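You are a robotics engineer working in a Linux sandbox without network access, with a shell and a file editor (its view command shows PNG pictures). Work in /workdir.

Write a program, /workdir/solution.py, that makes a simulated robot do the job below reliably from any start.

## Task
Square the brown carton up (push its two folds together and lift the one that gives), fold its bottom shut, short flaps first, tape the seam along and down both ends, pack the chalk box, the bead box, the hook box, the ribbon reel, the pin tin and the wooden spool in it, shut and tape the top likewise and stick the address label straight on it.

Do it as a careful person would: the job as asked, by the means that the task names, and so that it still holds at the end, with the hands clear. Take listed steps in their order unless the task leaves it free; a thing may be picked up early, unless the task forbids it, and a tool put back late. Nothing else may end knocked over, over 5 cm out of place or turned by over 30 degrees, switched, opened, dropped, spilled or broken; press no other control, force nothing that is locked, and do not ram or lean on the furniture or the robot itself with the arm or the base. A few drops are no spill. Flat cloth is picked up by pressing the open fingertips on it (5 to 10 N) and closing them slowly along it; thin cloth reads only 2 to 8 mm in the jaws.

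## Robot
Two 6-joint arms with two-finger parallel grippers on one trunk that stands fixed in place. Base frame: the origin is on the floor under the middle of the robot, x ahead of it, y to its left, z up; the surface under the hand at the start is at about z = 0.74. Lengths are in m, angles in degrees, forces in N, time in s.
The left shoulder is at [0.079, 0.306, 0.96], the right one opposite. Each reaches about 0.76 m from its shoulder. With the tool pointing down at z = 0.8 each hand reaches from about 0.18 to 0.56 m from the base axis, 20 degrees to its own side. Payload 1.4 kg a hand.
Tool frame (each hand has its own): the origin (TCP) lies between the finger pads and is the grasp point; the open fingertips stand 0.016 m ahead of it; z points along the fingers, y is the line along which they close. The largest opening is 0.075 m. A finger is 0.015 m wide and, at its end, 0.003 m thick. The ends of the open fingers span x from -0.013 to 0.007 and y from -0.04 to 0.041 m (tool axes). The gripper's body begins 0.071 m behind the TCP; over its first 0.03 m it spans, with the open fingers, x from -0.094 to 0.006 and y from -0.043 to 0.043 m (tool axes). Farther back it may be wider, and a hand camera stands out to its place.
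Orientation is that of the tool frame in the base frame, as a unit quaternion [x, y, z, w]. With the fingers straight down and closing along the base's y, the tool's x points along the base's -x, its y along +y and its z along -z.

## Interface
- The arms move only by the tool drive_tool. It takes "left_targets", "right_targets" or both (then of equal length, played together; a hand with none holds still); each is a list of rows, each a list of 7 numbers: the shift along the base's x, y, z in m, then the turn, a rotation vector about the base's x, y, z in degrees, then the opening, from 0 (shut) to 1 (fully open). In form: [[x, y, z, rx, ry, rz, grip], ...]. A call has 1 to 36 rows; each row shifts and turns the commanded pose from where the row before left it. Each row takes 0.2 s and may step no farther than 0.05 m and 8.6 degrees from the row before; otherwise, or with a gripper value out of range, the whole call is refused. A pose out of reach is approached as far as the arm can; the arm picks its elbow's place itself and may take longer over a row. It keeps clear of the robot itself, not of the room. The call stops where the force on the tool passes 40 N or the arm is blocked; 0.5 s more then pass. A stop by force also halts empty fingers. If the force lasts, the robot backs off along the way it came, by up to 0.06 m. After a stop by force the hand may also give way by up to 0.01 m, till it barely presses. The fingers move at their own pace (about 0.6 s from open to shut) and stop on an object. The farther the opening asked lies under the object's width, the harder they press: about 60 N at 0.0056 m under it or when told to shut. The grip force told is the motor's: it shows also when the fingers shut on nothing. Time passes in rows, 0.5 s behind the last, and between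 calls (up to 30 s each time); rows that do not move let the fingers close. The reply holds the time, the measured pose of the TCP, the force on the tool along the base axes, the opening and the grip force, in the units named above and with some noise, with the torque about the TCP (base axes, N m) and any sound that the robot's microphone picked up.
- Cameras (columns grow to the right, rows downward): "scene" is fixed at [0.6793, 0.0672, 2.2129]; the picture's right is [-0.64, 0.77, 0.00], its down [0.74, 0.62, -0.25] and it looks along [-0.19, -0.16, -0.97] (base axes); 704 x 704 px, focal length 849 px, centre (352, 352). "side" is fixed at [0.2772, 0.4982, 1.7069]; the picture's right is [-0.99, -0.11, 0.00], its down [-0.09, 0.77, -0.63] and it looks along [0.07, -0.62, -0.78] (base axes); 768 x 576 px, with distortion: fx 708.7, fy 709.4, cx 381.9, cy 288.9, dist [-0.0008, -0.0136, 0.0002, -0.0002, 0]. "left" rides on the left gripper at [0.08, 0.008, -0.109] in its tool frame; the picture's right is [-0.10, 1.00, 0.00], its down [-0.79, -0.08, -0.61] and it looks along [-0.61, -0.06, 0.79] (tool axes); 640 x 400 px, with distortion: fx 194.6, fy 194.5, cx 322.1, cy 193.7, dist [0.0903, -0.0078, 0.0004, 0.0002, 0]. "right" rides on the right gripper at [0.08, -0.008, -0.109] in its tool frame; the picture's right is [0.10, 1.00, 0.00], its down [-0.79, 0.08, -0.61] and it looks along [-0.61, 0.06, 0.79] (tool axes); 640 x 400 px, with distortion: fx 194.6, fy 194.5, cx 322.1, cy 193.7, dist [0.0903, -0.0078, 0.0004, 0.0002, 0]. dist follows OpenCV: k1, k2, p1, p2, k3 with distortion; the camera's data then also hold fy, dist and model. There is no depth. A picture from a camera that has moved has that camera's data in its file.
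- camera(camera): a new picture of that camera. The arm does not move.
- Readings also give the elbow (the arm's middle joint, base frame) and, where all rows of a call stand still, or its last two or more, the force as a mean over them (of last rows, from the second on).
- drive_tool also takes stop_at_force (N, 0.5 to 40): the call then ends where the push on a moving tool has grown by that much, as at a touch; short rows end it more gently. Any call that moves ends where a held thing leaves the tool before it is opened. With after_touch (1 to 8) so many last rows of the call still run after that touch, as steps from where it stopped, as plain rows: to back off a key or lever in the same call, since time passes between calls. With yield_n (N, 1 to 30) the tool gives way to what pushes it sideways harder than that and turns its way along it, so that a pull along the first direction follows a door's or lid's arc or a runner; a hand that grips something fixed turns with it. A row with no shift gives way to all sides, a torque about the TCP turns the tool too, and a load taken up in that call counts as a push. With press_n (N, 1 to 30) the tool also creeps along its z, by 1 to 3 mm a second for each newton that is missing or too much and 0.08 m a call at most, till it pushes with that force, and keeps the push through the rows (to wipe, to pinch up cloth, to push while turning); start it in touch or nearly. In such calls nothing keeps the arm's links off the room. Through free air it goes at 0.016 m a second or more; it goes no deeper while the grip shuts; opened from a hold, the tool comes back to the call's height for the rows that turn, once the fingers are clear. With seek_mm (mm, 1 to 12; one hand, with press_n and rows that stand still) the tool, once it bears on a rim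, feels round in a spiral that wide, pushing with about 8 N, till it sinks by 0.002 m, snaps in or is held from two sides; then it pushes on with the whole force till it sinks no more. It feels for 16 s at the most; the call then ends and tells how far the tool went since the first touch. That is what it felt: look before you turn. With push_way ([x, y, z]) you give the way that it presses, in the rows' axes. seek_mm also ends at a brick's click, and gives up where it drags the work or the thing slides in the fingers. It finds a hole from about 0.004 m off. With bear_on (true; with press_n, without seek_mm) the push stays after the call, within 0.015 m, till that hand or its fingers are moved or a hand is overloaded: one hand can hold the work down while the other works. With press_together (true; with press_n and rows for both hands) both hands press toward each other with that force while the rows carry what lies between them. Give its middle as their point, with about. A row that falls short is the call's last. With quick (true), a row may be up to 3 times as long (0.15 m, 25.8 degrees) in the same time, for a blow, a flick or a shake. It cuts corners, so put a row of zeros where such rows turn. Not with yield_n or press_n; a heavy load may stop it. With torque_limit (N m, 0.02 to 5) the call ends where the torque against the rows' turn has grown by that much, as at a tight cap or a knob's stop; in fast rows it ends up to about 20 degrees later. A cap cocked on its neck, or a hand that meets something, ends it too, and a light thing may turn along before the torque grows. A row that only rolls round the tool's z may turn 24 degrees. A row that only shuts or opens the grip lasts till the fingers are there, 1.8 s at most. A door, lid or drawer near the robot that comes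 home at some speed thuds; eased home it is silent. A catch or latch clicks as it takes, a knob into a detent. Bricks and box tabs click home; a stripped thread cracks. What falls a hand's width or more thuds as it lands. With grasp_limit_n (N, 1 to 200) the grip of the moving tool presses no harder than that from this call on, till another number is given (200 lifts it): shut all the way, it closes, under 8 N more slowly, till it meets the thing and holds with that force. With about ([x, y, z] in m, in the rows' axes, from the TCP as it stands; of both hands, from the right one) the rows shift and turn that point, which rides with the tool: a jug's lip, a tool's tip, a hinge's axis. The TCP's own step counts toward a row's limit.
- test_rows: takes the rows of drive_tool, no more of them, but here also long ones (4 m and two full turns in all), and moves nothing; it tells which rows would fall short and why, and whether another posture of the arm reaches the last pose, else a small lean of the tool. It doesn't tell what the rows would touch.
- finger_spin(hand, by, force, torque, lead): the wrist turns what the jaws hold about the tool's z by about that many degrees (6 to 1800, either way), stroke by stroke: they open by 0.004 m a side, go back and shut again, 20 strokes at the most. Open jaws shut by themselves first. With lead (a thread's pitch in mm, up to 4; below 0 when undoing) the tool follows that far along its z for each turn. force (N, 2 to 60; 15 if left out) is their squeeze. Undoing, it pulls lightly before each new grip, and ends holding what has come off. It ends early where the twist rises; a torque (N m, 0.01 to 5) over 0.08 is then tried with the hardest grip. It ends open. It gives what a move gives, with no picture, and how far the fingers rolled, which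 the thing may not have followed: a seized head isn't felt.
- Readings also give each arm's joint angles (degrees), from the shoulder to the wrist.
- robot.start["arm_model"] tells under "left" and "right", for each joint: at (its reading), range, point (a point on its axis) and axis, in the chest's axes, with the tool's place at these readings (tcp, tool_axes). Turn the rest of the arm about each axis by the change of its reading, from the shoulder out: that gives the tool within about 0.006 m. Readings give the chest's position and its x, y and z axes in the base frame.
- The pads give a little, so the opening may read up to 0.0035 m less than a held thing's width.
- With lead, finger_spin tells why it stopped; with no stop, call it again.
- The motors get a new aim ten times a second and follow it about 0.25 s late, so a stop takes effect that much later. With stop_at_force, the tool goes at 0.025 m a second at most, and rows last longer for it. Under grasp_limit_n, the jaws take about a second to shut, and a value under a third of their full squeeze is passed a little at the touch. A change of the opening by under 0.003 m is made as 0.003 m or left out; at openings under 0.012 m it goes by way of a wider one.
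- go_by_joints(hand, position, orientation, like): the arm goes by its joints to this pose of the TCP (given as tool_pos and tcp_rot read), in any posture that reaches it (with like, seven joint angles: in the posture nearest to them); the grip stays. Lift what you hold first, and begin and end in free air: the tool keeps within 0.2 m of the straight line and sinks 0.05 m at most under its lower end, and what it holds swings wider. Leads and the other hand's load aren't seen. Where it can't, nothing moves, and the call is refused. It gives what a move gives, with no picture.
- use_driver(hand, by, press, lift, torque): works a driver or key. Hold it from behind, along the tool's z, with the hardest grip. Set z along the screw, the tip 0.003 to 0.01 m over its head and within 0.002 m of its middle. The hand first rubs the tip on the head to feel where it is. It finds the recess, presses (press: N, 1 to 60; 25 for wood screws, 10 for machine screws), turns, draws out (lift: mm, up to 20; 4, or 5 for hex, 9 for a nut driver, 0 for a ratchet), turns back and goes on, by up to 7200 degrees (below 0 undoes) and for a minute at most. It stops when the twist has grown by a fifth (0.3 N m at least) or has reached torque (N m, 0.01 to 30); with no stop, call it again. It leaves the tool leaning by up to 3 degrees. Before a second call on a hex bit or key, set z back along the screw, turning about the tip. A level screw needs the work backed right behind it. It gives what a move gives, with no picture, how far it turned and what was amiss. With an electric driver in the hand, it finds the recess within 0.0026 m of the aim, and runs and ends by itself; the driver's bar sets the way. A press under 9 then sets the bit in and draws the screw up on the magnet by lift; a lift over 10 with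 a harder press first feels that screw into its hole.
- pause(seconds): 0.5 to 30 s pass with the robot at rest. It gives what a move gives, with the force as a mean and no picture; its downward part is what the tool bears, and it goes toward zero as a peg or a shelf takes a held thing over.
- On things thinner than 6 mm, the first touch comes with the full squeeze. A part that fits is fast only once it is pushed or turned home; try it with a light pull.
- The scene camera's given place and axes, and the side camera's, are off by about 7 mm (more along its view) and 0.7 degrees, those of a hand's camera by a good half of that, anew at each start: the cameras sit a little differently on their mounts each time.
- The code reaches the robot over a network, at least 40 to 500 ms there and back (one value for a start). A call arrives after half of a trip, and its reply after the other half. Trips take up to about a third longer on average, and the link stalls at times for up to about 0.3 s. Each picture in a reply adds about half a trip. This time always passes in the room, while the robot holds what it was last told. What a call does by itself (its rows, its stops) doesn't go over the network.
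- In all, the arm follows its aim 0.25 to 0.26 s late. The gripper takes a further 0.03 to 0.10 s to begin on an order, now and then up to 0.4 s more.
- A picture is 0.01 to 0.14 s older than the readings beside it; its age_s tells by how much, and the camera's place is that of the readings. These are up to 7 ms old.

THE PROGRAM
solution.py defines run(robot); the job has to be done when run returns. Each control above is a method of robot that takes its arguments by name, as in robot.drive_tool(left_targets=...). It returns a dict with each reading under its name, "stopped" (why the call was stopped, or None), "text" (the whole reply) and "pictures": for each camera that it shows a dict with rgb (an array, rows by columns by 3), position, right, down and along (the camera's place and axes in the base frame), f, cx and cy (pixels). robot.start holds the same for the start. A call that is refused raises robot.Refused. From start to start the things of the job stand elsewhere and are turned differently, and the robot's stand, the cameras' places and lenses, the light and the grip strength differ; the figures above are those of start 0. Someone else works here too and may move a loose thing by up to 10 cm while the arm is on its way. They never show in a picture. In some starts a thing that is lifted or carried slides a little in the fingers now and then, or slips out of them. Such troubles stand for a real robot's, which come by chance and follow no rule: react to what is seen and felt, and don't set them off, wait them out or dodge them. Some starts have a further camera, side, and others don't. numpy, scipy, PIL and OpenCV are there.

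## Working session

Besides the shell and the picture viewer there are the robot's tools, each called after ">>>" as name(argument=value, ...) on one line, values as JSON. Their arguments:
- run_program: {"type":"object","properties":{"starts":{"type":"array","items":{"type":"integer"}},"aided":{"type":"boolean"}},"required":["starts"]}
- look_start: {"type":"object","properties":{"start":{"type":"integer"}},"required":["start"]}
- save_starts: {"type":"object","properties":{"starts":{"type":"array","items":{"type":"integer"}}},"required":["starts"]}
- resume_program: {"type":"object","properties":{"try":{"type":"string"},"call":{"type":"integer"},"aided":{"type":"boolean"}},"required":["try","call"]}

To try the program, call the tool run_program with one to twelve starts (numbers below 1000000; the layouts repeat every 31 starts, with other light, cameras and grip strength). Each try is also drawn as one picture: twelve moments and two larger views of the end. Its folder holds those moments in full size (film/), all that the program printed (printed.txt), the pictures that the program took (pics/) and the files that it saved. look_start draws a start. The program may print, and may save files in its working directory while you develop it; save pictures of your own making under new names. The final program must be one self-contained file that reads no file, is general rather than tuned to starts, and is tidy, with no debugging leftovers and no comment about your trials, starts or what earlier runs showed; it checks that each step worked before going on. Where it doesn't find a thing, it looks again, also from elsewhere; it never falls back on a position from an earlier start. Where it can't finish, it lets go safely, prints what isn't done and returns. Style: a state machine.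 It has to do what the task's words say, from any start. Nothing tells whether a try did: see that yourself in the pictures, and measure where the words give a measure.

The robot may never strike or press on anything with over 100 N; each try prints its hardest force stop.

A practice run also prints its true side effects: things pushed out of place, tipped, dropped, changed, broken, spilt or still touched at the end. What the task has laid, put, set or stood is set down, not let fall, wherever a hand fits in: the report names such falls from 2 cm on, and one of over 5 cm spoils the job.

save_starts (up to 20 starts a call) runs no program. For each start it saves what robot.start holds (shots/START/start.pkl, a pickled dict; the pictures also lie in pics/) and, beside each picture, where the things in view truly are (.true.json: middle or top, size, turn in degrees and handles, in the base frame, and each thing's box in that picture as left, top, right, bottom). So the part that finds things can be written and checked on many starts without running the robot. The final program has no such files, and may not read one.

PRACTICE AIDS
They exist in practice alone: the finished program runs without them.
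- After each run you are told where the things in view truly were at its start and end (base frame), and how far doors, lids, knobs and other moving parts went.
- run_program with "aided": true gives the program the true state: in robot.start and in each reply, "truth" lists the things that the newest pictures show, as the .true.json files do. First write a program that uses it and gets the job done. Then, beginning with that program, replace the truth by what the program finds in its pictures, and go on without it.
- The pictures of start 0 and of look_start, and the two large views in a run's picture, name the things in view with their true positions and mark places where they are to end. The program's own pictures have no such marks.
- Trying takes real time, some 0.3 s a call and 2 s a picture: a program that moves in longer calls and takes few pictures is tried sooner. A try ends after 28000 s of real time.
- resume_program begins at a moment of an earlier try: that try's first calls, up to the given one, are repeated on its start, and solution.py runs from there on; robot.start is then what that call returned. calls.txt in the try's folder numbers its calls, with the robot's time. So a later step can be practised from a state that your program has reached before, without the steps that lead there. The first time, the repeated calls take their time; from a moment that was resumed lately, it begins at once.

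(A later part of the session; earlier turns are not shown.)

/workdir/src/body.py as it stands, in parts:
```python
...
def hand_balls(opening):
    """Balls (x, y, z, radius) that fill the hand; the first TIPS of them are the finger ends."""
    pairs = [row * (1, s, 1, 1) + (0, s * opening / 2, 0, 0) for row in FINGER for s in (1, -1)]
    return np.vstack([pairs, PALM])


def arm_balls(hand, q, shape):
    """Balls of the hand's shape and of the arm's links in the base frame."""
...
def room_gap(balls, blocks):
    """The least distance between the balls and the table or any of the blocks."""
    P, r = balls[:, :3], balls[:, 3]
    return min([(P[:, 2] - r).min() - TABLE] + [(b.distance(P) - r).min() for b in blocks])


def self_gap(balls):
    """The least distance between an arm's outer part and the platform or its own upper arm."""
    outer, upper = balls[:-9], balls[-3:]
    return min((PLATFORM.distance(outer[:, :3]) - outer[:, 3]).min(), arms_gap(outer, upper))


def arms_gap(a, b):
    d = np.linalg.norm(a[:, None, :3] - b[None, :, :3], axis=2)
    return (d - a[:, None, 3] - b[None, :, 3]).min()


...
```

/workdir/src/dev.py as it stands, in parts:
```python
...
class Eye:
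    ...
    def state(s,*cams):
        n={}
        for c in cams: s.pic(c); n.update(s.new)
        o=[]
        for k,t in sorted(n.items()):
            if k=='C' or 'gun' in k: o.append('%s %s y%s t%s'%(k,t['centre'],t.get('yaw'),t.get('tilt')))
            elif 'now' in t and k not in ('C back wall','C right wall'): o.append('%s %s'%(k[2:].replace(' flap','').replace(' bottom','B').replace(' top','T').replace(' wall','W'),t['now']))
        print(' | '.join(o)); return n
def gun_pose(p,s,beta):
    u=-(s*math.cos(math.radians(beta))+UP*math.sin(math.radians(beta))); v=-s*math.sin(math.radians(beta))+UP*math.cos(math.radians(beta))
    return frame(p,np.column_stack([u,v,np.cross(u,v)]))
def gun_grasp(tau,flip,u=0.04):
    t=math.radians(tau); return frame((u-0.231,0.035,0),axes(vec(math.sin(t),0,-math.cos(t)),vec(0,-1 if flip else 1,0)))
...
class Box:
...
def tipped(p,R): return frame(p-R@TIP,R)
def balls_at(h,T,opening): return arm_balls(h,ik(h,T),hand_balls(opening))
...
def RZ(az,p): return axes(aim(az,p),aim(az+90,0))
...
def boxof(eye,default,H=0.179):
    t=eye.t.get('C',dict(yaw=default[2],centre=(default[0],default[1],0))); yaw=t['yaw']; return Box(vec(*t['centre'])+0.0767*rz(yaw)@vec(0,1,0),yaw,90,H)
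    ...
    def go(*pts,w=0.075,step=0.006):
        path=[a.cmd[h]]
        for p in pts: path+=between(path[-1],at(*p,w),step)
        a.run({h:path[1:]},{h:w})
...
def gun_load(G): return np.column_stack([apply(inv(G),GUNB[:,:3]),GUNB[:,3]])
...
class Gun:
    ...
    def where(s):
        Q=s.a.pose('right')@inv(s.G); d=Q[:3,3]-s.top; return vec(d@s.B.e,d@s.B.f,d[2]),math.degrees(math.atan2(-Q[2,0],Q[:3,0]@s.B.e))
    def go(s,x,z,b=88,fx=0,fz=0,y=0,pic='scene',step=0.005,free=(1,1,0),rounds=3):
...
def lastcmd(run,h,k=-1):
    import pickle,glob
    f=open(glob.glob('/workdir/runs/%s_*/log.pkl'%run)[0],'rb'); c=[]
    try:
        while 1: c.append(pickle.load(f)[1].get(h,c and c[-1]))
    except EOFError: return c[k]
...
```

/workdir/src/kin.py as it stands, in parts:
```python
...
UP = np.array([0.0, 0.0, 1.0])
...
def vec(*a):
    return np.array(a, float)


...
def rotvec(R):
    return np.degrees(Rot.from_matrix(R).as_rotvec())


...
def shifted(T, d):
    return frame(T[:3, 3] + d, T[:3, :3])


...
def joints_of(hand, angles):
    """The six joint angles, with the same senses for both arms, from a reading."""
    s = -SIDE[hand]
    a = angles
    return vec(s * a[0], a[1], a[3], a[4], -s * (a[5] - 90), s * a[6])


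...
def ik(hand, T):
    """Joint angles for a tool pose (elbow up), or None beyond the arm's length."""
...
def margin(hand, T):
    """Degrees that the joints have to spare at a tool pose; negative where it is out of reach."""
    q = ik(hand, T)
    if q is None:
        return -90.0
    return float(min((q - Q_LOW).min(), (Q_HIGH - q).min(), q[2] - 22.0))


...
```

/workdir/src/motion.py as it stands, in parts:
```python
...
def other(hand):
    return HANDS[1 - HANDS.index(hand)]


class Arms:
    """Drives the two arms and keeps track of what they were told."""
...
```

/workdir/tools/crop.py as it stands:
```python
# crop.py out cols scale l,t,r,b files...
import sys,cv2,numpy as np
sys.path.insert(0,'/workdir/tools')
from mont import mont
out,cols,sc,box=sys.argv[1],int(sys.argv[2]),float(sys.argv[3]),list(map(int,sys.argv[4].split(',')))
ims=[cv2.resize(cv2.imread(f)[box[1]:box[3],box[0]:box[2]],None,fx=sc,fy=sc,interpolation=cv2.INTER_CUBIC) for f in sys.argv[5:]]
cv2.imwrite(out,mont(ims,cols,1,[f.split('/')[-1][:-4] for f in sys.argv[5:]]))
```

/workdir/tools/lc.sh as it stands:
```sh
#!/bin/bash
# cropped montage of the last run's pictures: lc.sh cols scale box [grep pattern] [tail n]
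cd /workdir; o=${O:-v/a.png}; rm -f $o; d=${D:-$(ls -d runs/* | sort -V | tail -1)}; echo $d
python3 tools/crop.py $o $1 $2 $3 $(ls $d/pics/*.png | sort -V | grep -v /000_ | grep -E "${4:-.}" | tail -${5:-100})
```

View /workdir/v/a.png

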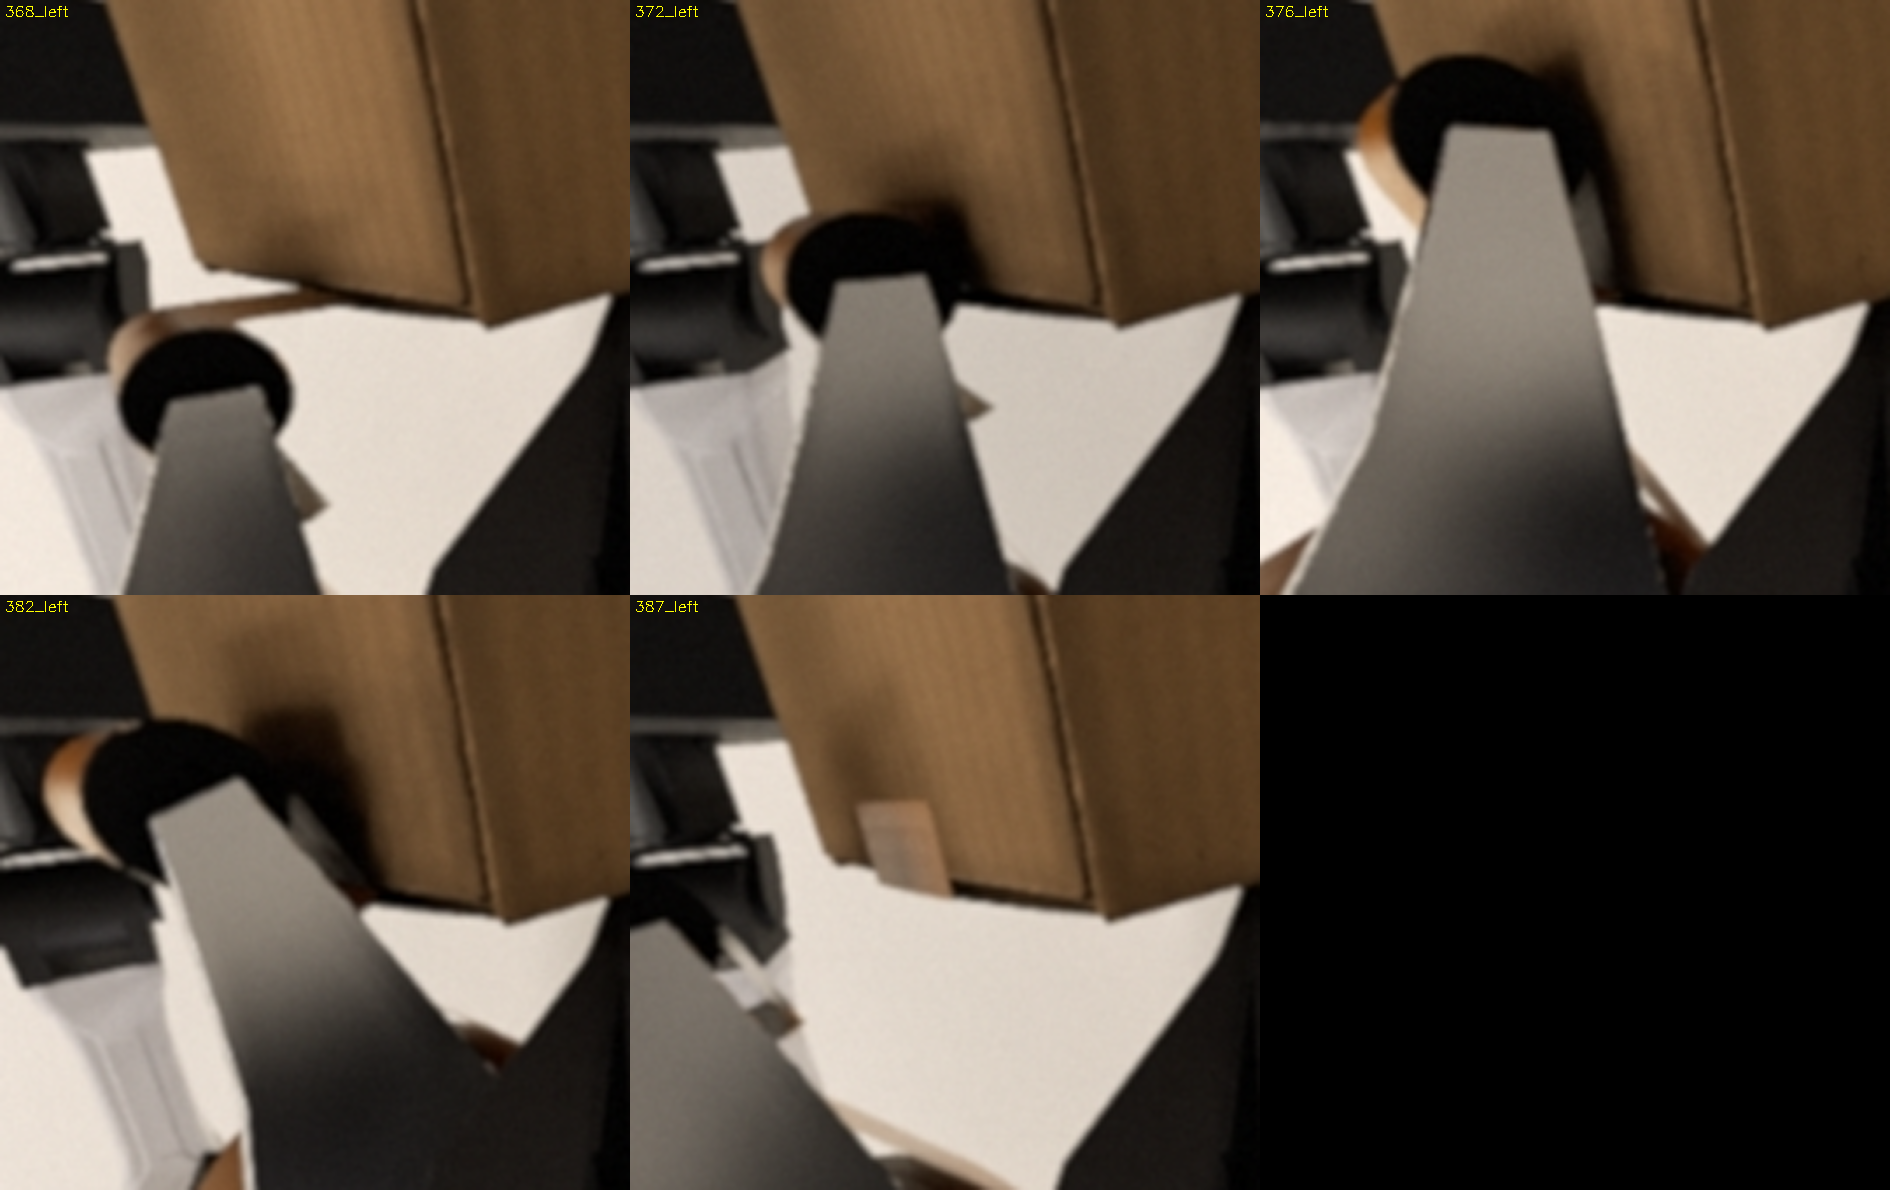

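```bash
cd /workdir; cat runs/058_start16/printed.txt | cut -c1-170
```

```text
16.236080276592745
(-0.12, 0.02, 55, -1, -3) roller [-0.122  0.005  0.023] b 56 off [ 0.004 -0.012  0.   ] [-0.7  0.8 -3.2] []
(-0.14, 0.015, 50, -1, -1) roller [-0.14   0.006  0.02 ] b 51 off [ 0.004 -0.012  0.   ] [ 1.2 -1.3 -5.2] []
C [0.408, -0.204, 0.866] y-57.0 t90 | backB 87.8 | frontB 90.2 | leftB 89.9 | leftT 0.0 | leftW 90.4 | red tape gun [0.38, -0.008, 1.072] y-52.0 t89
(-0.14, -0.015, 50, 0, -1) roller [-0.137  0.003 -0.007] b 50 off [ 0.001 -0.013  0.   ] [-0.4 -0.  -3.2] []
(-0.14, -0.05, 50, 0, -1) roller [-0.138  0.003 -0.042] b 49 off [-0.002 -0.012  0.   ] [ 0.5 -1.3 -4.7] []
(-0.13, -0.05, 50, 0, -1) roller [-0.129  0.002 -0.043] b 49 off [-0.002 -0.012  0.   ] [-3.2  0.  -3.4] []
C [0.416, -0.217, 0.866] y-57.0 t90 | backB 87.8 | frontB 90.2 | leftB 89.9 | leftT 0.0 | leftW 90.4 | red tape gun [0.381, -0.014, 1.007] y-53.0 t88
(-0.12, -0.05, 50, 0, -1) roller [-0.12   0.002 -0.044] b 50 off [-0.002 -0.012  0.   ] [-0.9  0.  -3.1] []
C [0.421, -0.225, 0.866] y-56.0 t90 | backB 87.8 | frontB 90.2 | leftB 89.9 | leftT 0.0 | leftW 90.4 | red tape gun [0.386, -0.022, 1.006] y-53.0 t88
(-0.135, -0.05, 70, 0, 0) roller [-0.134  0.003 -0.04 ] b 68 off [-0.007 -0.012  0.   ] [ 1.4 -1.6 -4.1] ['heard: snap']
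(-0.16, -0.05, 70, 0, 0) roller [-0.16   0.004 -0.039] b 68 off [-0.007 -0.012  0.   ] [ 1.3 -1.2 -5.3] []
(-0.19, -0.03, 70, 0, 0) roller [-0.19   0.006 -0.019] b 69 off [-0.007 -0.012  0.   ] [ 1.9 -1.5 -5.8] []
C [0.422, -0.226, 0.866] y-56.0 t90 | backB 87.8 | frontB 90.2 | leftB 89.9 | leftT 0.0 | leftW 90.4 | red tape gun [0.375, -0.007, 1.039] y-52.0 t90
```

```bash
cd /workdir; tail -28 runs/060_start16/calls.txt | head -9; python3 - <<'E'
import sys; sys.path.insert(0,'/workdir/src')
from dev import *
class E: t={}
B=boxof(E,(0.407,-0.205,-57)); top=B.c+UP*B.H; G=gun_grasp(25,1,0.04)
L=tipped(top-0.075*B.e+0.055*B.f,RZ(B.yaw-42,20)); lb=balls_at('left',shifted(L,0.012*UP),0)
for b in range(60,-41,-10):
    o=[]
    for z in (0.02,-0.055):
        T=gun_pose(top-0.14*B.e+z*UP,-B.e,b)@G; q=ik('right',T)
        bl=arm_balls('right',q,np.vstack([hand_balls(0.02),gun_load(G)]))
        o+=[np.round(q).astype(int),round(margin('right',T)),round(1000*arms_gap(bl,lb)),round(1000*self_gap(bl))]
    print(b,*o)
E
cat > solution.py <<'E'
import sys; sys.path.insert(0,'/workdir/src')
from dev import *
def run(robot):
    a=Arms(robot); eye=Eye(robot); D=(0.407,-0.205,-57); h='right'; a.opening[h]=0; l='left'; a.opening[l]=0
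    B=boxof(eye,D); g=Gun(a,B,eye); a.cmd[h]=lastcmd('059',h,10); a.cmd[l]=lastcmd('059',l,6); a.load[h]=gun_load(g.G)
    P=dict(pic=None,y=0.003,rounds=1,free=(0,0,0)); g.off=vec(0.003,-0.010,0)
    for x in (-0.13,-0.14,-0.15,-0.16,-0.17,-0.18):
        g.go(x,0.02,50,-1,-4,**P); d,b=g.where()
        if d[2]<0.008 or d[0]<-0.148: break
    g.go(-0.155,0.01,32,0,-1,**P)
    g.go(-0.15,-0.005,32,0,-1,**P)
    g.go(-0.14,-0.005,32,4,0,**P); eye.state('left')
    g.go(-0.14,-0.03,32,4,-1,**P)
    g.go(-0.14,-0.055,32,4,-1,**P); eye.state('left')
    for b in (37,42,47,52,57,62): g.go(-0.14,-0.055,b,4,0,**P)
    eye.state('left'); g.go(-0.16,-0.05,55,0,0,**P); g.go(-0.19,-0.0,55,0,0,**P); eye.state('scene','left','side')
E
python3 tools/dry.py 059 8
```

```text
307 535.4 s drive_tool
308 535.6 s camera
309 537.0 s pause
310 538.0 s drive_tool
311 539.4 s drive_tool
312 540.7 s drive_tool
313 541.0 s camera
314 541.5 s camera
315 541.9 s camera
60 [ 61  -3 100  20 -37 -15] 51 31 192 [ 61  -2 117   3 -37 -15] 51 35 130
50 [ 67   2 100  16 -47 -21] 41 29 175 [ 67   5 115  -1 -47 -21] 41 37 112
40 [ 73   8 101   9 -56 -28] 32 16 155 [ 73  12 114  -8 -56 -28] 32 38 91
30 [ 77  15 103   0 -63 -37] 25 17 132 [ 77  21 113 -16 -63 -37] 25 44 68
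20 [ 79  22 106 -14 -68 -50] 20 19 107 [ 79  30 113 -30 -68 -50] 20 43 45
10 [ 81  30 109 -35 -72 -68] 16 27 80 [ 81  41 112 -49 -72 -68] 16 48 10
0 [ 82  41 110 -61 -74 -90] 14 40 26 [ 82  54 108 -72 -74 -90] 14 66 -49
-10 [  82   54  107  -86  -73 -113] 2 48 -46 [  82   68  101  -94  -73 -113] -6 73 -68
-20 [  82   66  103 -105  -70 -133] -17 49 -64 [  82   82   92 -109  -70 -133] -21 74 -64
-30 [  80   77   98 -116  -66 -147] -29 49 -56 [  80   93   83 -118  -66 -147] -30 75 -53
-40 [  78   86   94 -123  -60 -157] -39 49 -45 [  78  103   76 -122  -60 -157] -39 76 -33DRY ok 16 calls 29 s
```

>>> resume_program(try="059_start16", call=308, aided=true)

```text
start 16: the program crashed; ended at 541 s after 4 calls; force stops 0; side effects: np carton back bottom is still touched; np gun is still touched; picture: runs/061_start16/film.png
truly, at the start (base frame, m): brown carton middle [0.431, -0.122, 0.742], turned -86.0 degrees; chalk box middle [0.266, 0.022, 0.752], turned -166.0 degrees; brown carton inside top [0.387, -0.125, 0.818], turned -86.0 degrees; bead box middle [0.279, 0.111, 0.757], turned 15.0 degrees; hook box middle [0.496, 0.079, 0.75], turned 34.0 degrees; ribbon reel middle [0.31, 0.235, 0.754], turned 18.0 degrees; pin tin middle [0.382, 0.17, 0.753], turned -86.0 degrees; wooden spool middle [0.418, 0.228, 0.76], turned -174.0 degrees; address label middle [0.594, 0.14, 0.815], turned -86.0 degrees; brown carton left bottom flap middle [0.344, -0.093, 0.748], turned to 0.0 degrees (shut 90.0, open 0.0); brown carton front bottom flap middle [0.343, -0.128, 0.742], turned to 0.0 degrees (shut 90.0, open 0.0); spool rod middle [0.377, 0.305, 0.794], turned -86.0 degrees; brown carton left wall middle [0.429, -0.087, 0.748], turned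 to 2.0 degrees (shut 90.0, open 0.0); brown carton back bottom flap middle [0.353, -0.278, 0.751], turned to 0.0 degrees (shut 90.0, open 0.0); cone holder middle [0.284, 0.294, 0.757], turned -86.0 degrees; spool rod middle [0.418, 0.308, 0.794], turned -86.0 degrees
truly, at the end (base frame, m): brown carton middle [0.407, -0.205, 0.866], turned -57.0 degrees; chalk box middle [0.266, 0.022, 0.752], turned -166.0 degrees; brown carton inside top [0.471, -0.164, 0.911], turned -57.0 degrees; bead box middle [0.279, 0.111, 0.757], turned 15.0 degrees; hook box middle [0.496, 0.079, 0.75], turned 34.0 degrees; ribbon reel middle [0.31, 0.235, 0.754], turned 18.0 degrees; pin tin middle [0.382, 0.17, 0.753], turned -86.0 degrees; wooden spool middle [0.418, 0.228, 0.76], turned -174.0 degrees; address label middle [0.594, 0.14, 0.815], turned -86.0 degrees; brown carton left bottom flap middle [0.431, -0.101, 0.913], turned to 89.9 degrees (shut 90.0, open 0.0); red tape gun middle [0.376, -0.003, 1.069], turned -52.0 degrees; brown carton back bottom flap middle [0.503, -0.141, 0.919], turned to 87.8 degrees (shut 90.0, open 0.0); brown carton back wall middle [0.535, -0.121, 0.866], turned to 89.6 degrees (shut 90.0, open 0.0); brown carton left wall middle [0.41, -0.069, 0.866], turned to 90.4 degrees (shut 90.0, open 0.0); brown carton front bottom flap middle [0.439, -0.185, 0.917], turned to 90.2 degrees (shut 90.0, open 0.0); brown carton right bottom flap middle [0.51, -0.225, 0.912], turned to 91.5 degrees (shut 90.0, open 0.0)
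truly, parts that move: brown carton left bottom flap turns from 90 (shut) to 0 (open) degrees: 0 at the start, 0 to 89.9 on the way, 89.9 at the end; brown carton front bottom flap turns from 90 (shut) to 0 (open) degrees: 0 at the start, 0 to 90.2 on the way, 90.2 at the end; brown carton left wall turns from 90 (shut) to 0 (open) degrees: 2 at the start, 2 to 90.4 on the way, 90.4 at the end; brown carton back bottom flap turns from 90 (shut) to 0 (open) degrees: 0 at the start, 0 to 87.8 on the way, 87.8 at the end; brown carton back wall turns from 90 (shut) to 0 (open) degrees: 89.6 at the start, 89.6 to 89.6 on the way, 89.6 at the end; brown carton right bottom flap turns from 90 (shut) to 0 (open) degrees: 91.5 at the start, 91.5 to 91.5 on the way, 91.5 at the end
(-0.13, 0.02, 50, -1, -4) roller [-0.131  0.004  0.019] b 51 off [ 0.003 -0.01   0.   ] [ 0.5  0.8 -3.6] []
(-0.14, 0.02, 50, -1, -4) roller [-0.143  0.006  0.016] b 52 off [ 0.003 -0.01   0.   ] [ 1.6 -1.  -5.1] []
Traceback (most recent call last):
  File "solution.py", line 8, in run
    g.go(x,0.02,50,-1,-4,**P); d,b=g.where()
    ~~~~^^^^^^^^^^^^^^^^^^^^^
  File "/workdir/src/dev.py", line 131, in go
    a.line('right',loaded('right',P@s.G,[(3.7*UP,apply(P,(-0.12,0.045,0))),(fx*B.e+fz*UP,P[:3,3])]),step); hs+=heard(a)
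    ~~~~~~^^^^^^^^^^^^^^^^^^^^^^^^^^^^^^^^^^^^^^^^^^^^^^^^^^^^^^^^^^^^^^^^^^^^^^^^^^^^^^^^^^^^^^^^^^^^^^^
  File "/workdir/src/motion.py", line 97, in line
    self.run({hand: between(self.cmd[hand], T, step)}, None if opening is None else {hand: opening}, **options)
    ~~~~~~~~^^^^^^^^^^^^^^^^^^^^^^^^^^^^^^^^^^^^^^^^^^^^^^^^^^^^^^^^^^^^^^^^^^^^^^^^^^^^^^^^^^^^^^^^^^^^^^^^^^^
  File "/workdir/src/motion.py", line 94, in run
    raise Trouble(stop)
motion.Trouble: right hand out of reach, approached as far as the arm can: row 3 (row 3: the arm would meet the other arm; short by 0.003 m and 0.0 degrees)
```

```bash
cd /workdir; tools/lc.sh 4 2 120,40,340,280 left
```

```text
runs/061_start16Traceback (most recent call last):
  File "/workdir/tools/crop.py", line 7, in <module>
    cv2.imwrite(out,mont(ims,cols,1,[f.split('/')[-1][:-4] for f in sys.argv[5:]]))
                    ~~~~^^^^^^^^^^^^^^^^^^^^^^^^^^^^^^^^^^^^^^^^^^^^^^^^^^^^^^^^^^
  File "/workdir/tools/mont.py", line 4, in mont
    h=max(i.shape[0] for i in ims); w=max(i.shape[1] for i in ims)
ValueError: max() iterable argument is empty
```

View /workdir/v/a.png

```text
The path /workdir/v/a.png does not exist. Please provide a valid path.
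```

```bash
cd /workdir; python3 - <<'E'
import sys; sys.path.insert(0,'/workdir/src')
from dev import *
import pickle
def log(run):
    import glob
    f=open(glob.glob('/workdir/runs/%s_*/log.pkl'%run)[0],'rb'); c=[]
    try:
        while 1: c.append(pickle.load(f))
    except EOFError: return c
names=['f%d'%i for i in range(18)]+['palm']*6+['motor1','motor2','br1','br2','br3','cam','yaw','yawm','pitch','fo1','fo2','fo3','fo4','elbow','u1','u2','u3','sh']
Lc=lastcmd('059','left',6)
for run,k in (('061',-1),('061',-2),('059',-1),('059',-2),('060',2),('060',-1),('060',6)):
    r,c=log(run)[k]
    for tag,ql,qr in (('cmd',ik('left',Lc),ik('right',c['right'])),('meas',joints_of('left',r['left_joint angles']),joints_of('right',r['right_joint angles'])),('mix',joints_of('left',r['left_joint angles']),ik('right',c['right']))):
        a=arm_balls('left',ql,hand_balls(0)); b=arm_balls('right',qr,hand_balls(0.02))
        d=np.linalg.norm(a[:,None,:3]-b[None,:,:3],axis=2)-a[:,None,3]-b[None,:,3]; i,j=np.unravel_index(d.argmin(),d.shape)
        print(run,k,tag,round(d.min(),3),names[i],names[j],np.round(a[i],3),np.round(b[j],3))
print(np.round(ik('left',Lc)),np.round(ql))
print(np.round(a[-12:],3)); print(np.round(b[-14:],3))
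E
```

```text
061 -1 cmd 0.054 fo4 f16 [0.304 0.181 1.179 0.036] [0.263 0.091 1.186 0.01 ]
061 -1 meas 0.06 fo4 f16 [0.3   0.184 1.185 0.036] [0.268 0.082 1.184 0.01 ]
061 -1 mix 0.054 fo4 f16 [0.3   0.184 1.185 0.036] [0.263 0.091 1.186 0.01 ]
061 -2 cmd 0.059 fo4 f16 [0.304 0.181 1.179 0.036] [0.269 0.082 1.186 0.01 ]
061 -2 meas 0.064 fo4 f16 [0.3   0.184 1.185 0.036] [0.271 0.078 1.183 0.01 ]
061 -2 mix 0.06 fo4 f16 [0.3   0.184 1.185 0.036] [0.269 0.082 1.186 0.01 ]
059 -1 cmd 0.039 elbow palm [0.245 0.21  1.147 0.052] [0.258 0.099 1.141 0.021]
059 -1 meas 0.044 fo3 f16 [0.34  0.164 1.16  0.036] [0.279 0.101 1.143 0.01 ]
059 -1 mix 0.041 elbow palm [0.242 0.211 1.151 0.052] [0.258 0.099 1.141 0.021]
059 -2 cmd 0.033 elbow palm [0.245 0.21  1.147 0.052] [0.251 0.106 1.129 0.021]
059 -2 meas 0.044 fo3 f16 [0.34  0.164 1.16  0.036] [0.278 0.103 1.142 0.01 ]
059 -2 mix 0.035 elbow palm [0.242 0.211 1.151 0.052] [0.251 0.106 1.129 0.021]
060 2 cmd 0.059 fo4 f16 [0.304 0.181 1.179 0.036] [0.268 0.083 1.192 0.01 ]
060 2 meas 0.061 fo4 f16 [0.3   0.184 1.185 0.036] [0.27 0.08 1.19 0.01]
060 2 mix 0.059 fo4 f16 [0.3   0.184 1.185 0.036] [0.268 0.083 1.192 0.01 ]
060 -1 cmd 0.075 fo1 f0 [0.423 0.123 1.101 0.036] [0.354 0.032 1.113 0.004]
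060 -1 meas 0.076 fo1 f0 [0.421 0.124 1.112 0.036] [0.357 0.029 1.111 0.004]
060 -1 mix 0.074 fo1 f0 [0.421 0.124 1.112 0.036] [0.354 0.032 1.113 0.004]
060 6 cmd 0.076 fo3 f16 [0.343 0.162 1.153 0.036] [0.279 0.067 1.111 0.01 ]
060 6 meas 0.068 fo3 f16 [0.34  0.164 1.16  0.036] [0.276 0.072 1.139 0.01 ]
060 6 mix 0.078 palm f1 [0.465 0.007 1.036 0.021] [0.363 0.002 1.046 0.004]
[-26.  45.  76.  29. -58.  48.] [-26.  44.  74.  22. -66.  49.]
[[0.504 0.084 1.03  0.036]
 [0.545 0.065 1.067 0.038]
 [0.462 0.105 1.088 0.043]
 [0.421 0.124 1.112 0.036]
 [0.381 0.144 1.136 0.036]
 [0.34  0.164 1.16  0.036]
 [0.3   0.184 1.185 0.036]
 [0.242 0.211 1.151 0.052]
 [0.201 0.231 1.103 0.04 ]
 [0.16  0.251 1.055 0.04 ]
 [0.119 0.271 1.008 0.04 ]
 [0.078 0.291 0.96  0.058]]
[[ 0.235 -0.059  1.044  0.01 ]
 [ 0.226 -0.087  1.024  0.028]
 [ 0.196  0.006  1.123  0.036]
 [ 0.207  0.032  1.173  0.038]
 [ 0.17  -0.053  1.159  0.043]
 [ 0.151 -0.094  1.184  0.036]
 [ 0.133 -0.135  1.208  0.036]
 [ 0.115 -0.176  1.233  0.036]
 [ 0.097 -0.217  1.257  0.036]
 [ 0.071 -0.275  1.224  0.052]
 [ 0.07  -0.277  1.158  0.04 ]
 [ 0.069 -0.279  1.092  0.04 ]
 [ 0.069 -0.28   1.026  0.04 ]
 [ 0.068 -0.282  0.96   0.058]]
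```

```bash
cd /workdir; cat v/t8.py; cat v/lay.py; python3 - <<'E'
import pickle
s=pickle.load(open('/workdir/shots/16/start.pkl','rb')); print(s.keys()); print(s['arm_model']['left'])
E
```

```text
import sys; sys.path.insert(0,'src')
from dev import *
ITEMS=[standing((0.4,0.2),0,(0.6,0.6,0.045))]
def gpath(B,tau,sel):
    top=B.c+UP*B.H; G=gun_grasp(tau,1,0.04); out=[]
    for x,z,b in sel:
        T=gun_pose(top+x*B.e+z*UP,-B.e,b)@G; out.append((T,gun_load(G)))
    return out
FIRST=[(0.15,-0.06,88),(0.13,0.02,88),(0.05,0.02,88)]; LAST=[(-0.03,0.02,75),(-0.11,0.02,55),(-0.128,-0.06,48),(-0.14,-0.06,70)]
def gc(B,tau):
    return min(comfort('right',T,0.022,[standing(B.c,B.yaw,(0.227,0.157,B.H))]) for T,l in gpath(B,tau,FIRST+LAST))
def paddle(B,x,y,daz,sg,px,p=10):
    R=axes(aim(B.yaw+daz,p),sg*UP); return frame(B.c+UP*B.H+x*B.e+y*B.f-R@vec(px,-sg*0.043,-0.085),R)
def hold(B,tau):
    oth=np.vstack([arm_balls('right',ik('right',T),np.vstack([hand_balls(0.022),l])) for T,l in gpath(B,tau,LAST)])
    return max((round(comfort('left',paddle(B,x,0.065,daz,sg,px),0.0,ITEMS,oth)),x,daz,sg) for x in (-0.08,-0.03) for daz in (-60,-40,-20,0,15) for sg,px in ((1,-0.085),))
def tiphold(B,tau):
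    oth=np.vstack([arm_balls('right',ik('right',T),np.vstack([hand_balls(0.022),l])) for T,l in gpath(B,tau,LAST)])
    return max((round(comfort('left',tipped(B.c+UP*B.H+x*B.e+0.065*B.f,RZ(B.yaw+daz,p)@rz(r)),0.0,ITEMS+[standing(B.c,B.yaw,(0.227,0.157,B.H-0.02))],oth)),x,daz,p,r) for x in (-0.08,-0.03) for daz in (-60,-40,-20) for p in (15,30) for r in (0,-40,40))
def pad0(B,tau):
    oth=np.vstack([arm_balls('right',ik('right',T),np.vstack([hand_balls(0.022),l])) for T,l in gpath(B,tau,FIRST)])
    return max((round(comfort('left',paddle(B,-0.085,0,daz,sg,-0.044),0.0,ITEMS,oth)),daz,sg) for daz in (-20,0,20) for sg in (1,))
for H in (0.179,0.107):
  for c in [(0.38,-0.29),(0.47,-0.2),(0.42,-0.15),(0.45,-0.06),(0.42,0.0)]:
    az=math.degrees(math.atan2(c[1]-0.3,c[0]-0.06))
    for d in (-30,-15,0,15):
        B=Box(c,az+d,90,H); g=gc(B,25)
        print(H,c,round(az+d),'gun',round(g),*(('pad',pad0(B,25),'hold',hold(B,25),'tip',tiphold(B,25)) if g>-20 else ()))
import json,glob,sys,pickle
sys.path.insert(0,'/workdir/src')
from kin import *
def things(s):
    T={}
    for f in glob.glob(f'/workdir/shots/{s}/pics/*.true.json'):
        for x in json.load(open(f))['things']: T[x['name']]=x
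    if 'brown carton' not in T and 'brown carton inside' in T:
        i=T['brown carton inside']; T['brown carton']=dict(centre=[round(float(x),3) for x in vec(*i['top'])+0.044*rz(i['yaw'])@vec(0,1,0)],yaw=i['yaw'])
    return T
if __name__=='__main__':
  for s in range(31):
    T=things(s)
    if 'brown carton' not in T: print(s,list(T)); continue
    C=T['brown carton']; c=vec(*C['centre']); R=rz(C['yaw'])
    it=[T[n]['centre'][:2] for n in ('chalk box','bead box','hook box','ribbon reel','pin tin','wooden spool') if n in T]
    L=T.get('address label')
    print(s,C['centre'][:2],int(C['yaw']),'room',int(T['spool rod']['yaw']) if 'spool rod' in T else '?','lab',L and (L['centre'][:2],int(L['yaw'])),' '.join('%d,%d'%(x*100,y*100) for x,y in sorted(it,key=lambda p:p[1])))
dict_keys(['stopped', 'text', 'time_s', 'left_tool_pos', 'left_tcp_rot', 'left_force', 'left_torque', 'left_grip_width', 'left_grasp_force', 'left_joint angles', 'left_elbow', 'right_tool_pos', 'right_tcp_rot', 'right_force', 'right_torque', 'right_grip_width', 'right_grasp_force', 'right_joint angles', 'right_elbow', 'chest position', 'chest axes', 'pictures', 'arm_model'])
{'at': [31.29, 16.19, 0.0, 91.48, 71.77, 89.61, 31.06], 'range': [[-148.0, 173.0], [-88.0, 118.0], [0.0, 0.0], [2.0, 175.0], [-88.0, 88.0], [2.0, 178.0], [-118.0, 118.0]], 'point': [[0.06, 0.3, -0.0409], [0.0771, 0.2896, 0.0], [0.0771, 0.2896, 0.0], [0.14, 0.2514, 0.2535], [0.355, 0.1206, 0.2363], [0.3894, 0.0998, 0.1627], [0.3558, 0.1199, 0.127]], 'axis': [[0.0, 0.0, -1.0], [0.5194, 0.8545, 0.0], [0.0, 0.0, 0.0], [0.5194, 0.8545, 0.0], [0.5194, 0.8545, 0.0], [0.8545, -0.5194, 0.0098], [-0.0048, 0.011, 0.9999]], 'slides': [False, False, False, False, False, False, False], 'tcp': [0.3124, 0.1186, -0.0042], 'tool_axes': [[-1.0, 0.0041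, -0.0049], [0.0041, 0.9999, -0.0109], [0.0048, -0.011, -0.9999]]}
```

```bash
cd /workdir; cat > solution.py <<'E'
import sys,time,pickle; sys.path.insert(0,'/workdir/src')
from dev import *
def run(robot):
    a=Arms(robot); rng=np.random.default_rng(0); out=[]; t0=time.time(); w=0.02
    a.run({h:[a.cmd[h]] for h in HANDS},{h:w for h in HANDS})
    q0={h:ik(h,a.cmd[h]) for h in HANDS}; shape=hand_balls(w)
    while len(out)<300 and time.time()-t0<400:
        q={}
        for h in HANDS:
            while True:
                x=vec(-SIDE[h]*rng.uniform(10,80),rng.uniform(-10,60),rng.uniform(50,125),rng.uniform(-30,75),rng.uniform(-65,65),rng.uniform(-100,100))
                b=arm_balls(h,x,shape)
                if self_gap(b)>0.06 and room_gap(b,[])>0: break
            q[h]=x
        s=np.linspace(0,1,60); g=[arms_gap(*[arm_balls(h,q0[h]+(q[h]-q0[h])*t,shape) for h in HANDS]) for t in s]
        g=np.array(g)
        if g.min()>-0.0: continue
        i1=np.argmax(g<0.0); i0=np.argmax(g<0.10)
        ts=list(np.linspace(0,s[i0],7)[:-1])+list(np.linspace(s[i0],s[i1],24))
        rows={}; Q={h:[q0[h]+(q[h]-q0[h])*t for t in ts] for h in HANDS}
        for h in HANDS:
            P=[fk(h,x) for x in Q[h]]
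            rows[h+'_targets']=[[*map(float,B[:3,3]-A[:3,3]),*map(float,rotvec(B[:3,:3]@A[:3,:3].T)),w/0.075] for A,B in zip(P,P[1:])]
        r=robot.test_rows(**rows); out.append((Q,r['text']))
        if len(out)<3: print(r['text'][:900],list(r))
    print(len(out),time.time()-t0); pickle.dump(out,open('cal.pkl','wb'))
E
```

```text
(no output)
```

>>> run_program(starts=[16], aided=true)

```text
start 16: the program ran to its end; ended at 89 s after 302 calls; force stops 0; side effects: none; picture: runs/062_start16/film.png
truly, at the start (base frame, m): brown carton middle [0.431, -0.122, 0.742], turned -86.0 degrees; chalk box middle [0.266, 0.022, 0.752], turned -166.0 degrees; brown carton inside top [0.387, -0.125, 0.818], turned -86.0 degrees; bead box middle [0.279, 0.111, 0.757], turned 15.0 degrees; hook box middle [0.496, 0.079, 0.75], turned 34.0 degrees; ribbon reel middle [0.31, 0.235, 0.754], turned 18.0 degrees; pin tin middle [0.382, 0.17, 0.753], turned -86.0 degrees; wooden spool middle [0.418, 0.228, 0.76], turned -174.0 degrees; address label middle [0.594, 0.14, 0.815], turned -86.0 degrees; brown carton left bottom flap middle [0.344, -0.093, 0.748], turned to 0.0 degrees (shut 90.0, open 0.0); brown carton front bottom flap middle [0.343, -0.128, 0.742], turned to 0.0 degrees (shut 90.0, open 0.0); spool rod middle [0.377, 0.305, 0.794], turned -86.0 degrees; brown carton left wall middle [0.429, -0.087, 0.748], turned to 2.0 degrees (shut 90.0, open 0.0); brown carton back bottom flap middle [0.353, -0.278, 0.751], turned to 0.0 degrees (shut 90.0, open 0.0); cone holder middle [0.284, 0.294, 0.757], turned -86.0 degrees; spool rod middle [0.418, 0.308, 0.794], turned -86.0 degrees
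truly, at the end (base frame, m): brown carton middle [0.431, -0.122, 0.742], turned -86.0 degrees; chalk box middle [0.266, 0.022, 0.752], turned -166.0 degrees; brown carton inside top [0.387, -0.125, 0.818], turned -86.0 degrees; bead box middle [0.279, 0.111, 0.757], turned 15.0 degrees; hook box middle [0.496, 0.079, 0.75], turned 34.0 degrees; ribbon reel middle [0.31, 0.235, 0.754], turned 18.0 degrees; pin tin middle [0.382, 0.17, 0.753], turned -86.0 degrees; wooden spool middle [0.418, 0.228, 0.76], turned -174.0 degrees; address label middle [0.594, 0.14, 0.815], turned -86.0 degrees; brown carton left bottom flap middle [0.344, -0.093, 0.748], turned to 0.0 degrees (shut 90.0, open 0.0); brown carton front bottom flap middle [0.343, -0.128, 0.742], turned to 0.0 degrees (shut 90.0, open 0.0); spool rod middle [0.377, 0.305, 0.794], turned -86.0 degrees; brown carton left wall middle [0.429, -0.087, 0.748], turned to 2.0 degrees (shut 90.0, open 0.0); brown carton back bottom flap middle [0.353, -0.278, 0.751], turned to 0.0 degrees (shut 90.0, open 0.0); cone holder middle [0.284, 0.294, 0.757], turned -86.0 degrees; spool rod middle [0.418, 0.308, 0.794], turned -86.0 degrees
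truly, parts that move: brown carton left bottom flap turns from 90 (shut) to 0 (open) degrees: 0 at the start, 0 to 0 on the way, 0 at the end; brown carton front bottom flap turns from 90 (shut) to 0 (open) degrees: 0 at the start, 0 to 0 on the way, 0 at the end; brown carton left wall turns from 90 (shut) to 0 (open) degrees: 2 at the start, 2 to 2 on the way, 2 at the end; brown carton back bottom flap turns from 90 (shut) to 0 (open) degrees: 0 at the start, 0 to 0 on the way, 0 at the end
left hand would fall short: row 29 (row 29: the arm would meet the other arm; short by 0.014 m and 5.0 degrees; no clear posture reaches the last pose from here; it does with the tool turned by [-1.0, -13.0, -7.0] degrees about the base axes)
right hand would fall short: row 29 (row 29: the arm would meet the other arm; short by 0.005 m and 3.0 degrees; another posture of the arm reaches the last pose) ['stopped', 'text', 'left hand would fall short', 'right hand would fall short', 'truth', 'pictures']
right hand would fall short: row 28, 29 (row 28: the arm would meet the other arm; short by 0.01 m and 2.0 degrees; no clear posture reaches the last pose from here; it does with the tool turned by [20.0, 7.0, 21.0] degrees about the base axes) ['stopped', 'text', 'right hand would fall short', 'truth', 'pictures']
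300 98.36827945709229
```

```bash
cd /workdir; cp runs/062_start16/cal.pkl v/cal_arms.pkl; cat > v/cal.py <<'E'
import sys,re,pickle; sys.path.insert(0,'/workdir/src')
from dev import *
from collections import Counter,defaultdict
D=pickle.load(open('/workdir/v/cal_arms.pkl','rb'))
names=['f%d'%(i//2) for i in range(18)]+['palm']*6+['motor1','motor2','br1','br2','br3','cam','yaw','yawm','pitch','fo1','fo2','fo3','fo4','elbow','u1','u2','u3','sh']
res=defaultdict(list); why=Counter(); S=[]
for Q,t in D:
    m=re.findall(r'\(row (\d+): ([^;]*);',t)
    if not m: why['none']+=1; S.append((Q,None)); continue
    k,w=min((int(a),b) for a,b in m); why[w]+=1
    if 'other arm' not in w: continue
    S.append((Q,k))
    a,b=[arm_balls(h,Q[h][k],hand_balls(0.02)) for h in HANDS]
    d=np.linalg.norm(a[:,None,:3]-b[None,:,:3],axis=2)-a[:,None,3]-b[None,:,3]; i,j=np.unravel_index(d.argmin(),d.shape)
    res[tuple(sorted((names[i],names[j])))].append(round(d.min()*1000))
print(why)
for k,v in sorted(res.items(),key=lambda kv:-max(kv[1])): print(k,sorted(v))
E
python3 v/cal.py
```

```text
Counter({'none': 197, 'the arm would meet the other arm': 103})
('f4', 'fo3') [43]
('f8', 'pitch') [9, 15, 21]
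('palm', 'pitch') [-6, 6, 8, 11, 12, 13, 18]
('palm', 'yawm') [-3, -3, -2, -1, 0, 0, 0, 1, 2, 3, 4, 7, 7, 8, 17]
('f7', 'yawm') [17]
('f4', 'pitch') [17]
('br2', 'f0') [4, 15]
('fo3', 'yawm') [15]
('f6', 'pitch') [14]
('yawm', 'yawm') [-4, -2, -1, 0, 0, 1, 1, 2, 3, 4, 4, 4, 4, 5, 5, 6, 7, 7, 7, 8, 8, 9, 9, 9, 10, 13]
('f4', 'yawm') [13]
('pitch', 'yawm') [11, 11, 13]
('f8', 'yawm') [-6, -1, 0, 0, 4, 8, 8, 9, 12]
('palm', 'palm') [-4, 5, 10]
('f5', 'yawm') [3, 7, 9]
('f0', 'pitch') [3, 9]
('palm', 'yaw') [-2, 8]
('f1', 'pitch') [7]
('f1', 'yawm') [3, 7]
('f0', 'yawm') [-5, 6]
('f0', 'palm') [-2, 5, 5]
('f0', 'motor2') [5]
('f8', 'palm') [3]
('f2', 'yawm') [3]
('f5', 'palm') [3]
('yaw', 'yawm') [-1]
('f4', 'palm') [-5, -2]
('elbow', 'f0') [-2]
('f3', 'yawm') [-2]
('f0', 'yaw') [-7, -2]
('cam', 'f5') [-3]
('f0', 'motor1') [-4]
('u2', 'yawm') [-5]
```

```bash
cd /workdir; cat > solution.py <<'E'
import sys,time,pickle; sys.path.insert(0,'/workdir/src')
from dev import *
def run(robot):
    a=Arms(robot); rng=np.random.default_rng(0); out=[]; t0=time.time(); w=0.02
    a.run({h:[a.cmd[h]] for h in HANDS},{h:w for h in HANDS})
    q0={h:ik(h,a.cmd[h]) for h in HANDS}; shape=hand_balls(w)
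    def test(Q):
        rows={}
        for h in Q:
            P=[fk(h,x) for x in Q[h]]
            rows[h+'_targets']=[[*map(float,B[:3,3]-A[:3,3]),*map(float,rotvec(B[:3,:3]@A[:3,:3].T)),w/0.075] for A,B in zip(P,P[1:])]
        try: out.append((Q,robot.test_rows(**rows)['text']))
        except robot.Refused as e: print(e)
    while len(out)<160 and time.time()-t0<300:
        ql=vec(rng.uniform(-50,-15),rng.uniform(5,60),rng.uniform(50,110),rng.uniform(0,60),rng.uniform(-60,20),rng.uniform(-60,60))
        L=arm_balls('left',ql,shape); qr0=vec(-10,-10,90,50,0,0)
        if arms_gap(L,arm_balls('right',qr0,shape))<0.1: continue
        qr=vec(rng.uniform(50,95),rng.uniform(-10,50),rng.uniform(50,125),rng.uniform(-20,50),rng.uniform(-65,35),rng.uniform(-100,100))
        s=np.linspace(0,1,50); R=[arm_balls('right',qr0+(qr-qr0)*t,shape) for t in s]
        g=np.array([arms_gap(L[-9:],r) for r in R])
        if g.min()>-0.005: continue
        i1=np.argmax(g<-0.005); i0=np.argmax(g<0.085)
        if min(arms_gap(L[:-11],r) for r in R[:i1+1])<0.025 or min(self_gap(r) for r in R[:i1+1])<0.03: continue
        ts=list(np.linspace(0,s[i0],6)[:-1])+list(np.linspace(s[i0],s[i1],26))
        test({'left':list(np.linspace(q0['left'],ql,5))+[ql]*len(ts),'right':[q0['right']]+[qr0]*4+[qr0+(qr-qr0)*t for t in ts]})
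    print(len(out),time.time()-t0); pickle.dump(out,open('cal2.pkl','wb')); out=[]
    while len(out)<200 and time.time()-t0<500:
        h=HANDS[len(out)%2]; o=other(h); qo=vec(SIDE[o]*30,-10,90,50,0,0)
        q=vec(-SIDE[h]*rng.uniform(-40,85),rng.uniform(-20,70),rng.uniform(80,165),rng.uniform(-80,70),rng.uniform(-75,75),rng.uniform(-100,100))
        s=np.linspace(0,1,50); R=[arm_balls(h,q0[h]+(q-q0[h])*t,shape) for t in s]
        g=np.array([self_gap(r) for r in R])
        if g.min()>-0.02 or g[0]<0.06: continue
        i1=np.argmax(g<-0.02); i0=np.argmax(g<0.05)
        if room_gap(R[i1],[])<0: continue
        ts=list(np.linspace(0,s[i0],7)[:-1])+list(np.linspace(s[i0],s[i1],24))
        test({h:[q0[h]]*2+[q0[h]+(q-q0[h])*t for t in ts],o:list(np.linspace(q0[o],qo,3))+[qo]*(len(ts)-1)})
    print(len(out),time.time()-t0); pickle.dump(out,open('cal3.pkl','wb'))
E
```

```text
(no output)
```

>>> run_program(starts=[16], aided=true)

```text
start 16: the program ran to its end; ended at 111 s after 362 calls; force stops 0; side effects: none; picture: runs/063_start16/film.png
truly, at the start (base frame, m): brown carton middle [0.431, -0.122, 0.742], turned -86.0 degrees; chalk box middle [0.266, 0.022, 0.752], turned -166.0 degrees; brown carton inside top [0.387, -0.125, 0.818], turned -86.0 degrees; bead box middle [0.279, 0.111, 0.757], turned 15.0 degrees; hook box middle [0.496, 0.079, 0.75], turned 34.0 degrees; ribbon reel middle [0.31, 0.235, 0.754], turned 18.0 degrees; pin tin middle [0.382, 0.17, 0.753], turned -86.0 degrees; wooden spool middle [0.418, 0.228, 0.76], turned -174.0 degrees; address label middle [0.594, 0.14, 0.815], turned -86.0 degrees; brown carton left bottom flap middle [0.344, -0.093, 0.748], turned to 0.0 degrees (shut 90.0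, open 0.0); brown carton front bottom flap middle [0.343, -0.128, 0.742], turned to 0.0 degrees (shut 90.0, open 0.0); spool rod middle [0.377, 0.305, 0.794], turned -86.0 degrees; brown carton left wall middle [0.429, -0.087, 0.748], turned to 2.0 degrees (shut 90.0, open 0.0); brown carton back bottom flap middle [0.353, -0.278, 0.751], turned to 0.0 degrees (shut 90.0, open 0.0); cone holder middle [0.284, 0.294, 0.757], turned -86.0 degrees; spool rod middle [0.418, 0.308, 0.794], turned -86.0 degrees
truly, at the end (base frame, m): brown carton middle [0.431, -0.122, 0.742], turned -86.0 degrees; chalk box middle [0.266, 0.022, 0.752], turned -166.0 degrees; brown carton inside top [0.387, -0.125, 0.818], turned -86.0 degrees; bead box middle [0.279, 0.111, 0.757], turned 15.0 degrees; hook box middle [0.496, 0.079, 0.75], turned 34.0 degrees; ribbon reel middle [0.31, 0.235, 0.754], turned 18.0 degrees; pin tin middle [0.382, 0.17, 0.753], turned -86.0 degrees; wooden spool middle [0.418, 0.228, 0.76], turned -174.0 degrees; address label middle [0.594, 0.14, 0.815], turned -86.0 degrees; brown carton left bottom flap middle [0.344, -0.093, 0.748], turned to 0.0 degrees (shut 90.0, open 0.0); brown carton front bottom flap middle [0.343, -0.128, 0.742], turned to 0.0 degrees (shut 90.0, open 0.0); spool rod middle [0.377, 0.305, 0.794], turned -86.0 degrees; brown carton left wall middle [0.429, -0.087, 0.748], turned to 2.0 degrees (shut 90.0, open 0.0); brown carton back bottom flap middle [0.353, -0.278, 0.751], turned to 0.0 degrees (shut 90.0, open 0.0); cone holder middle [0.284, 0.294, 0.757], turned -86.0 degrees; spool rod middle [0.418, 0.308, 0.794], turned -86.0 degrees
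truly, parts that move: brown carton left bottom flap turns from 90 (shut) to 0 (open) degrees: 0 at the start, 0 to 0 on the way, 0 at the end; brown carton front bottom flap turns from 90 (shut) to 0 (open) degrees: 0 at the start, 0 to 0 on the way, 0 at the end; brown carton left wall turns from 90 (shut) to 0 (open) degrees: 2 at the start, 2 to 2 on the way, 2 at the end; brown carton back bottom flap turns from 90 (shut) to 0 (open) degrees: 0 at the start, 0 to 0 on the way, 0 at the end
160 72.20613193511963
200 147.58336091041565
```

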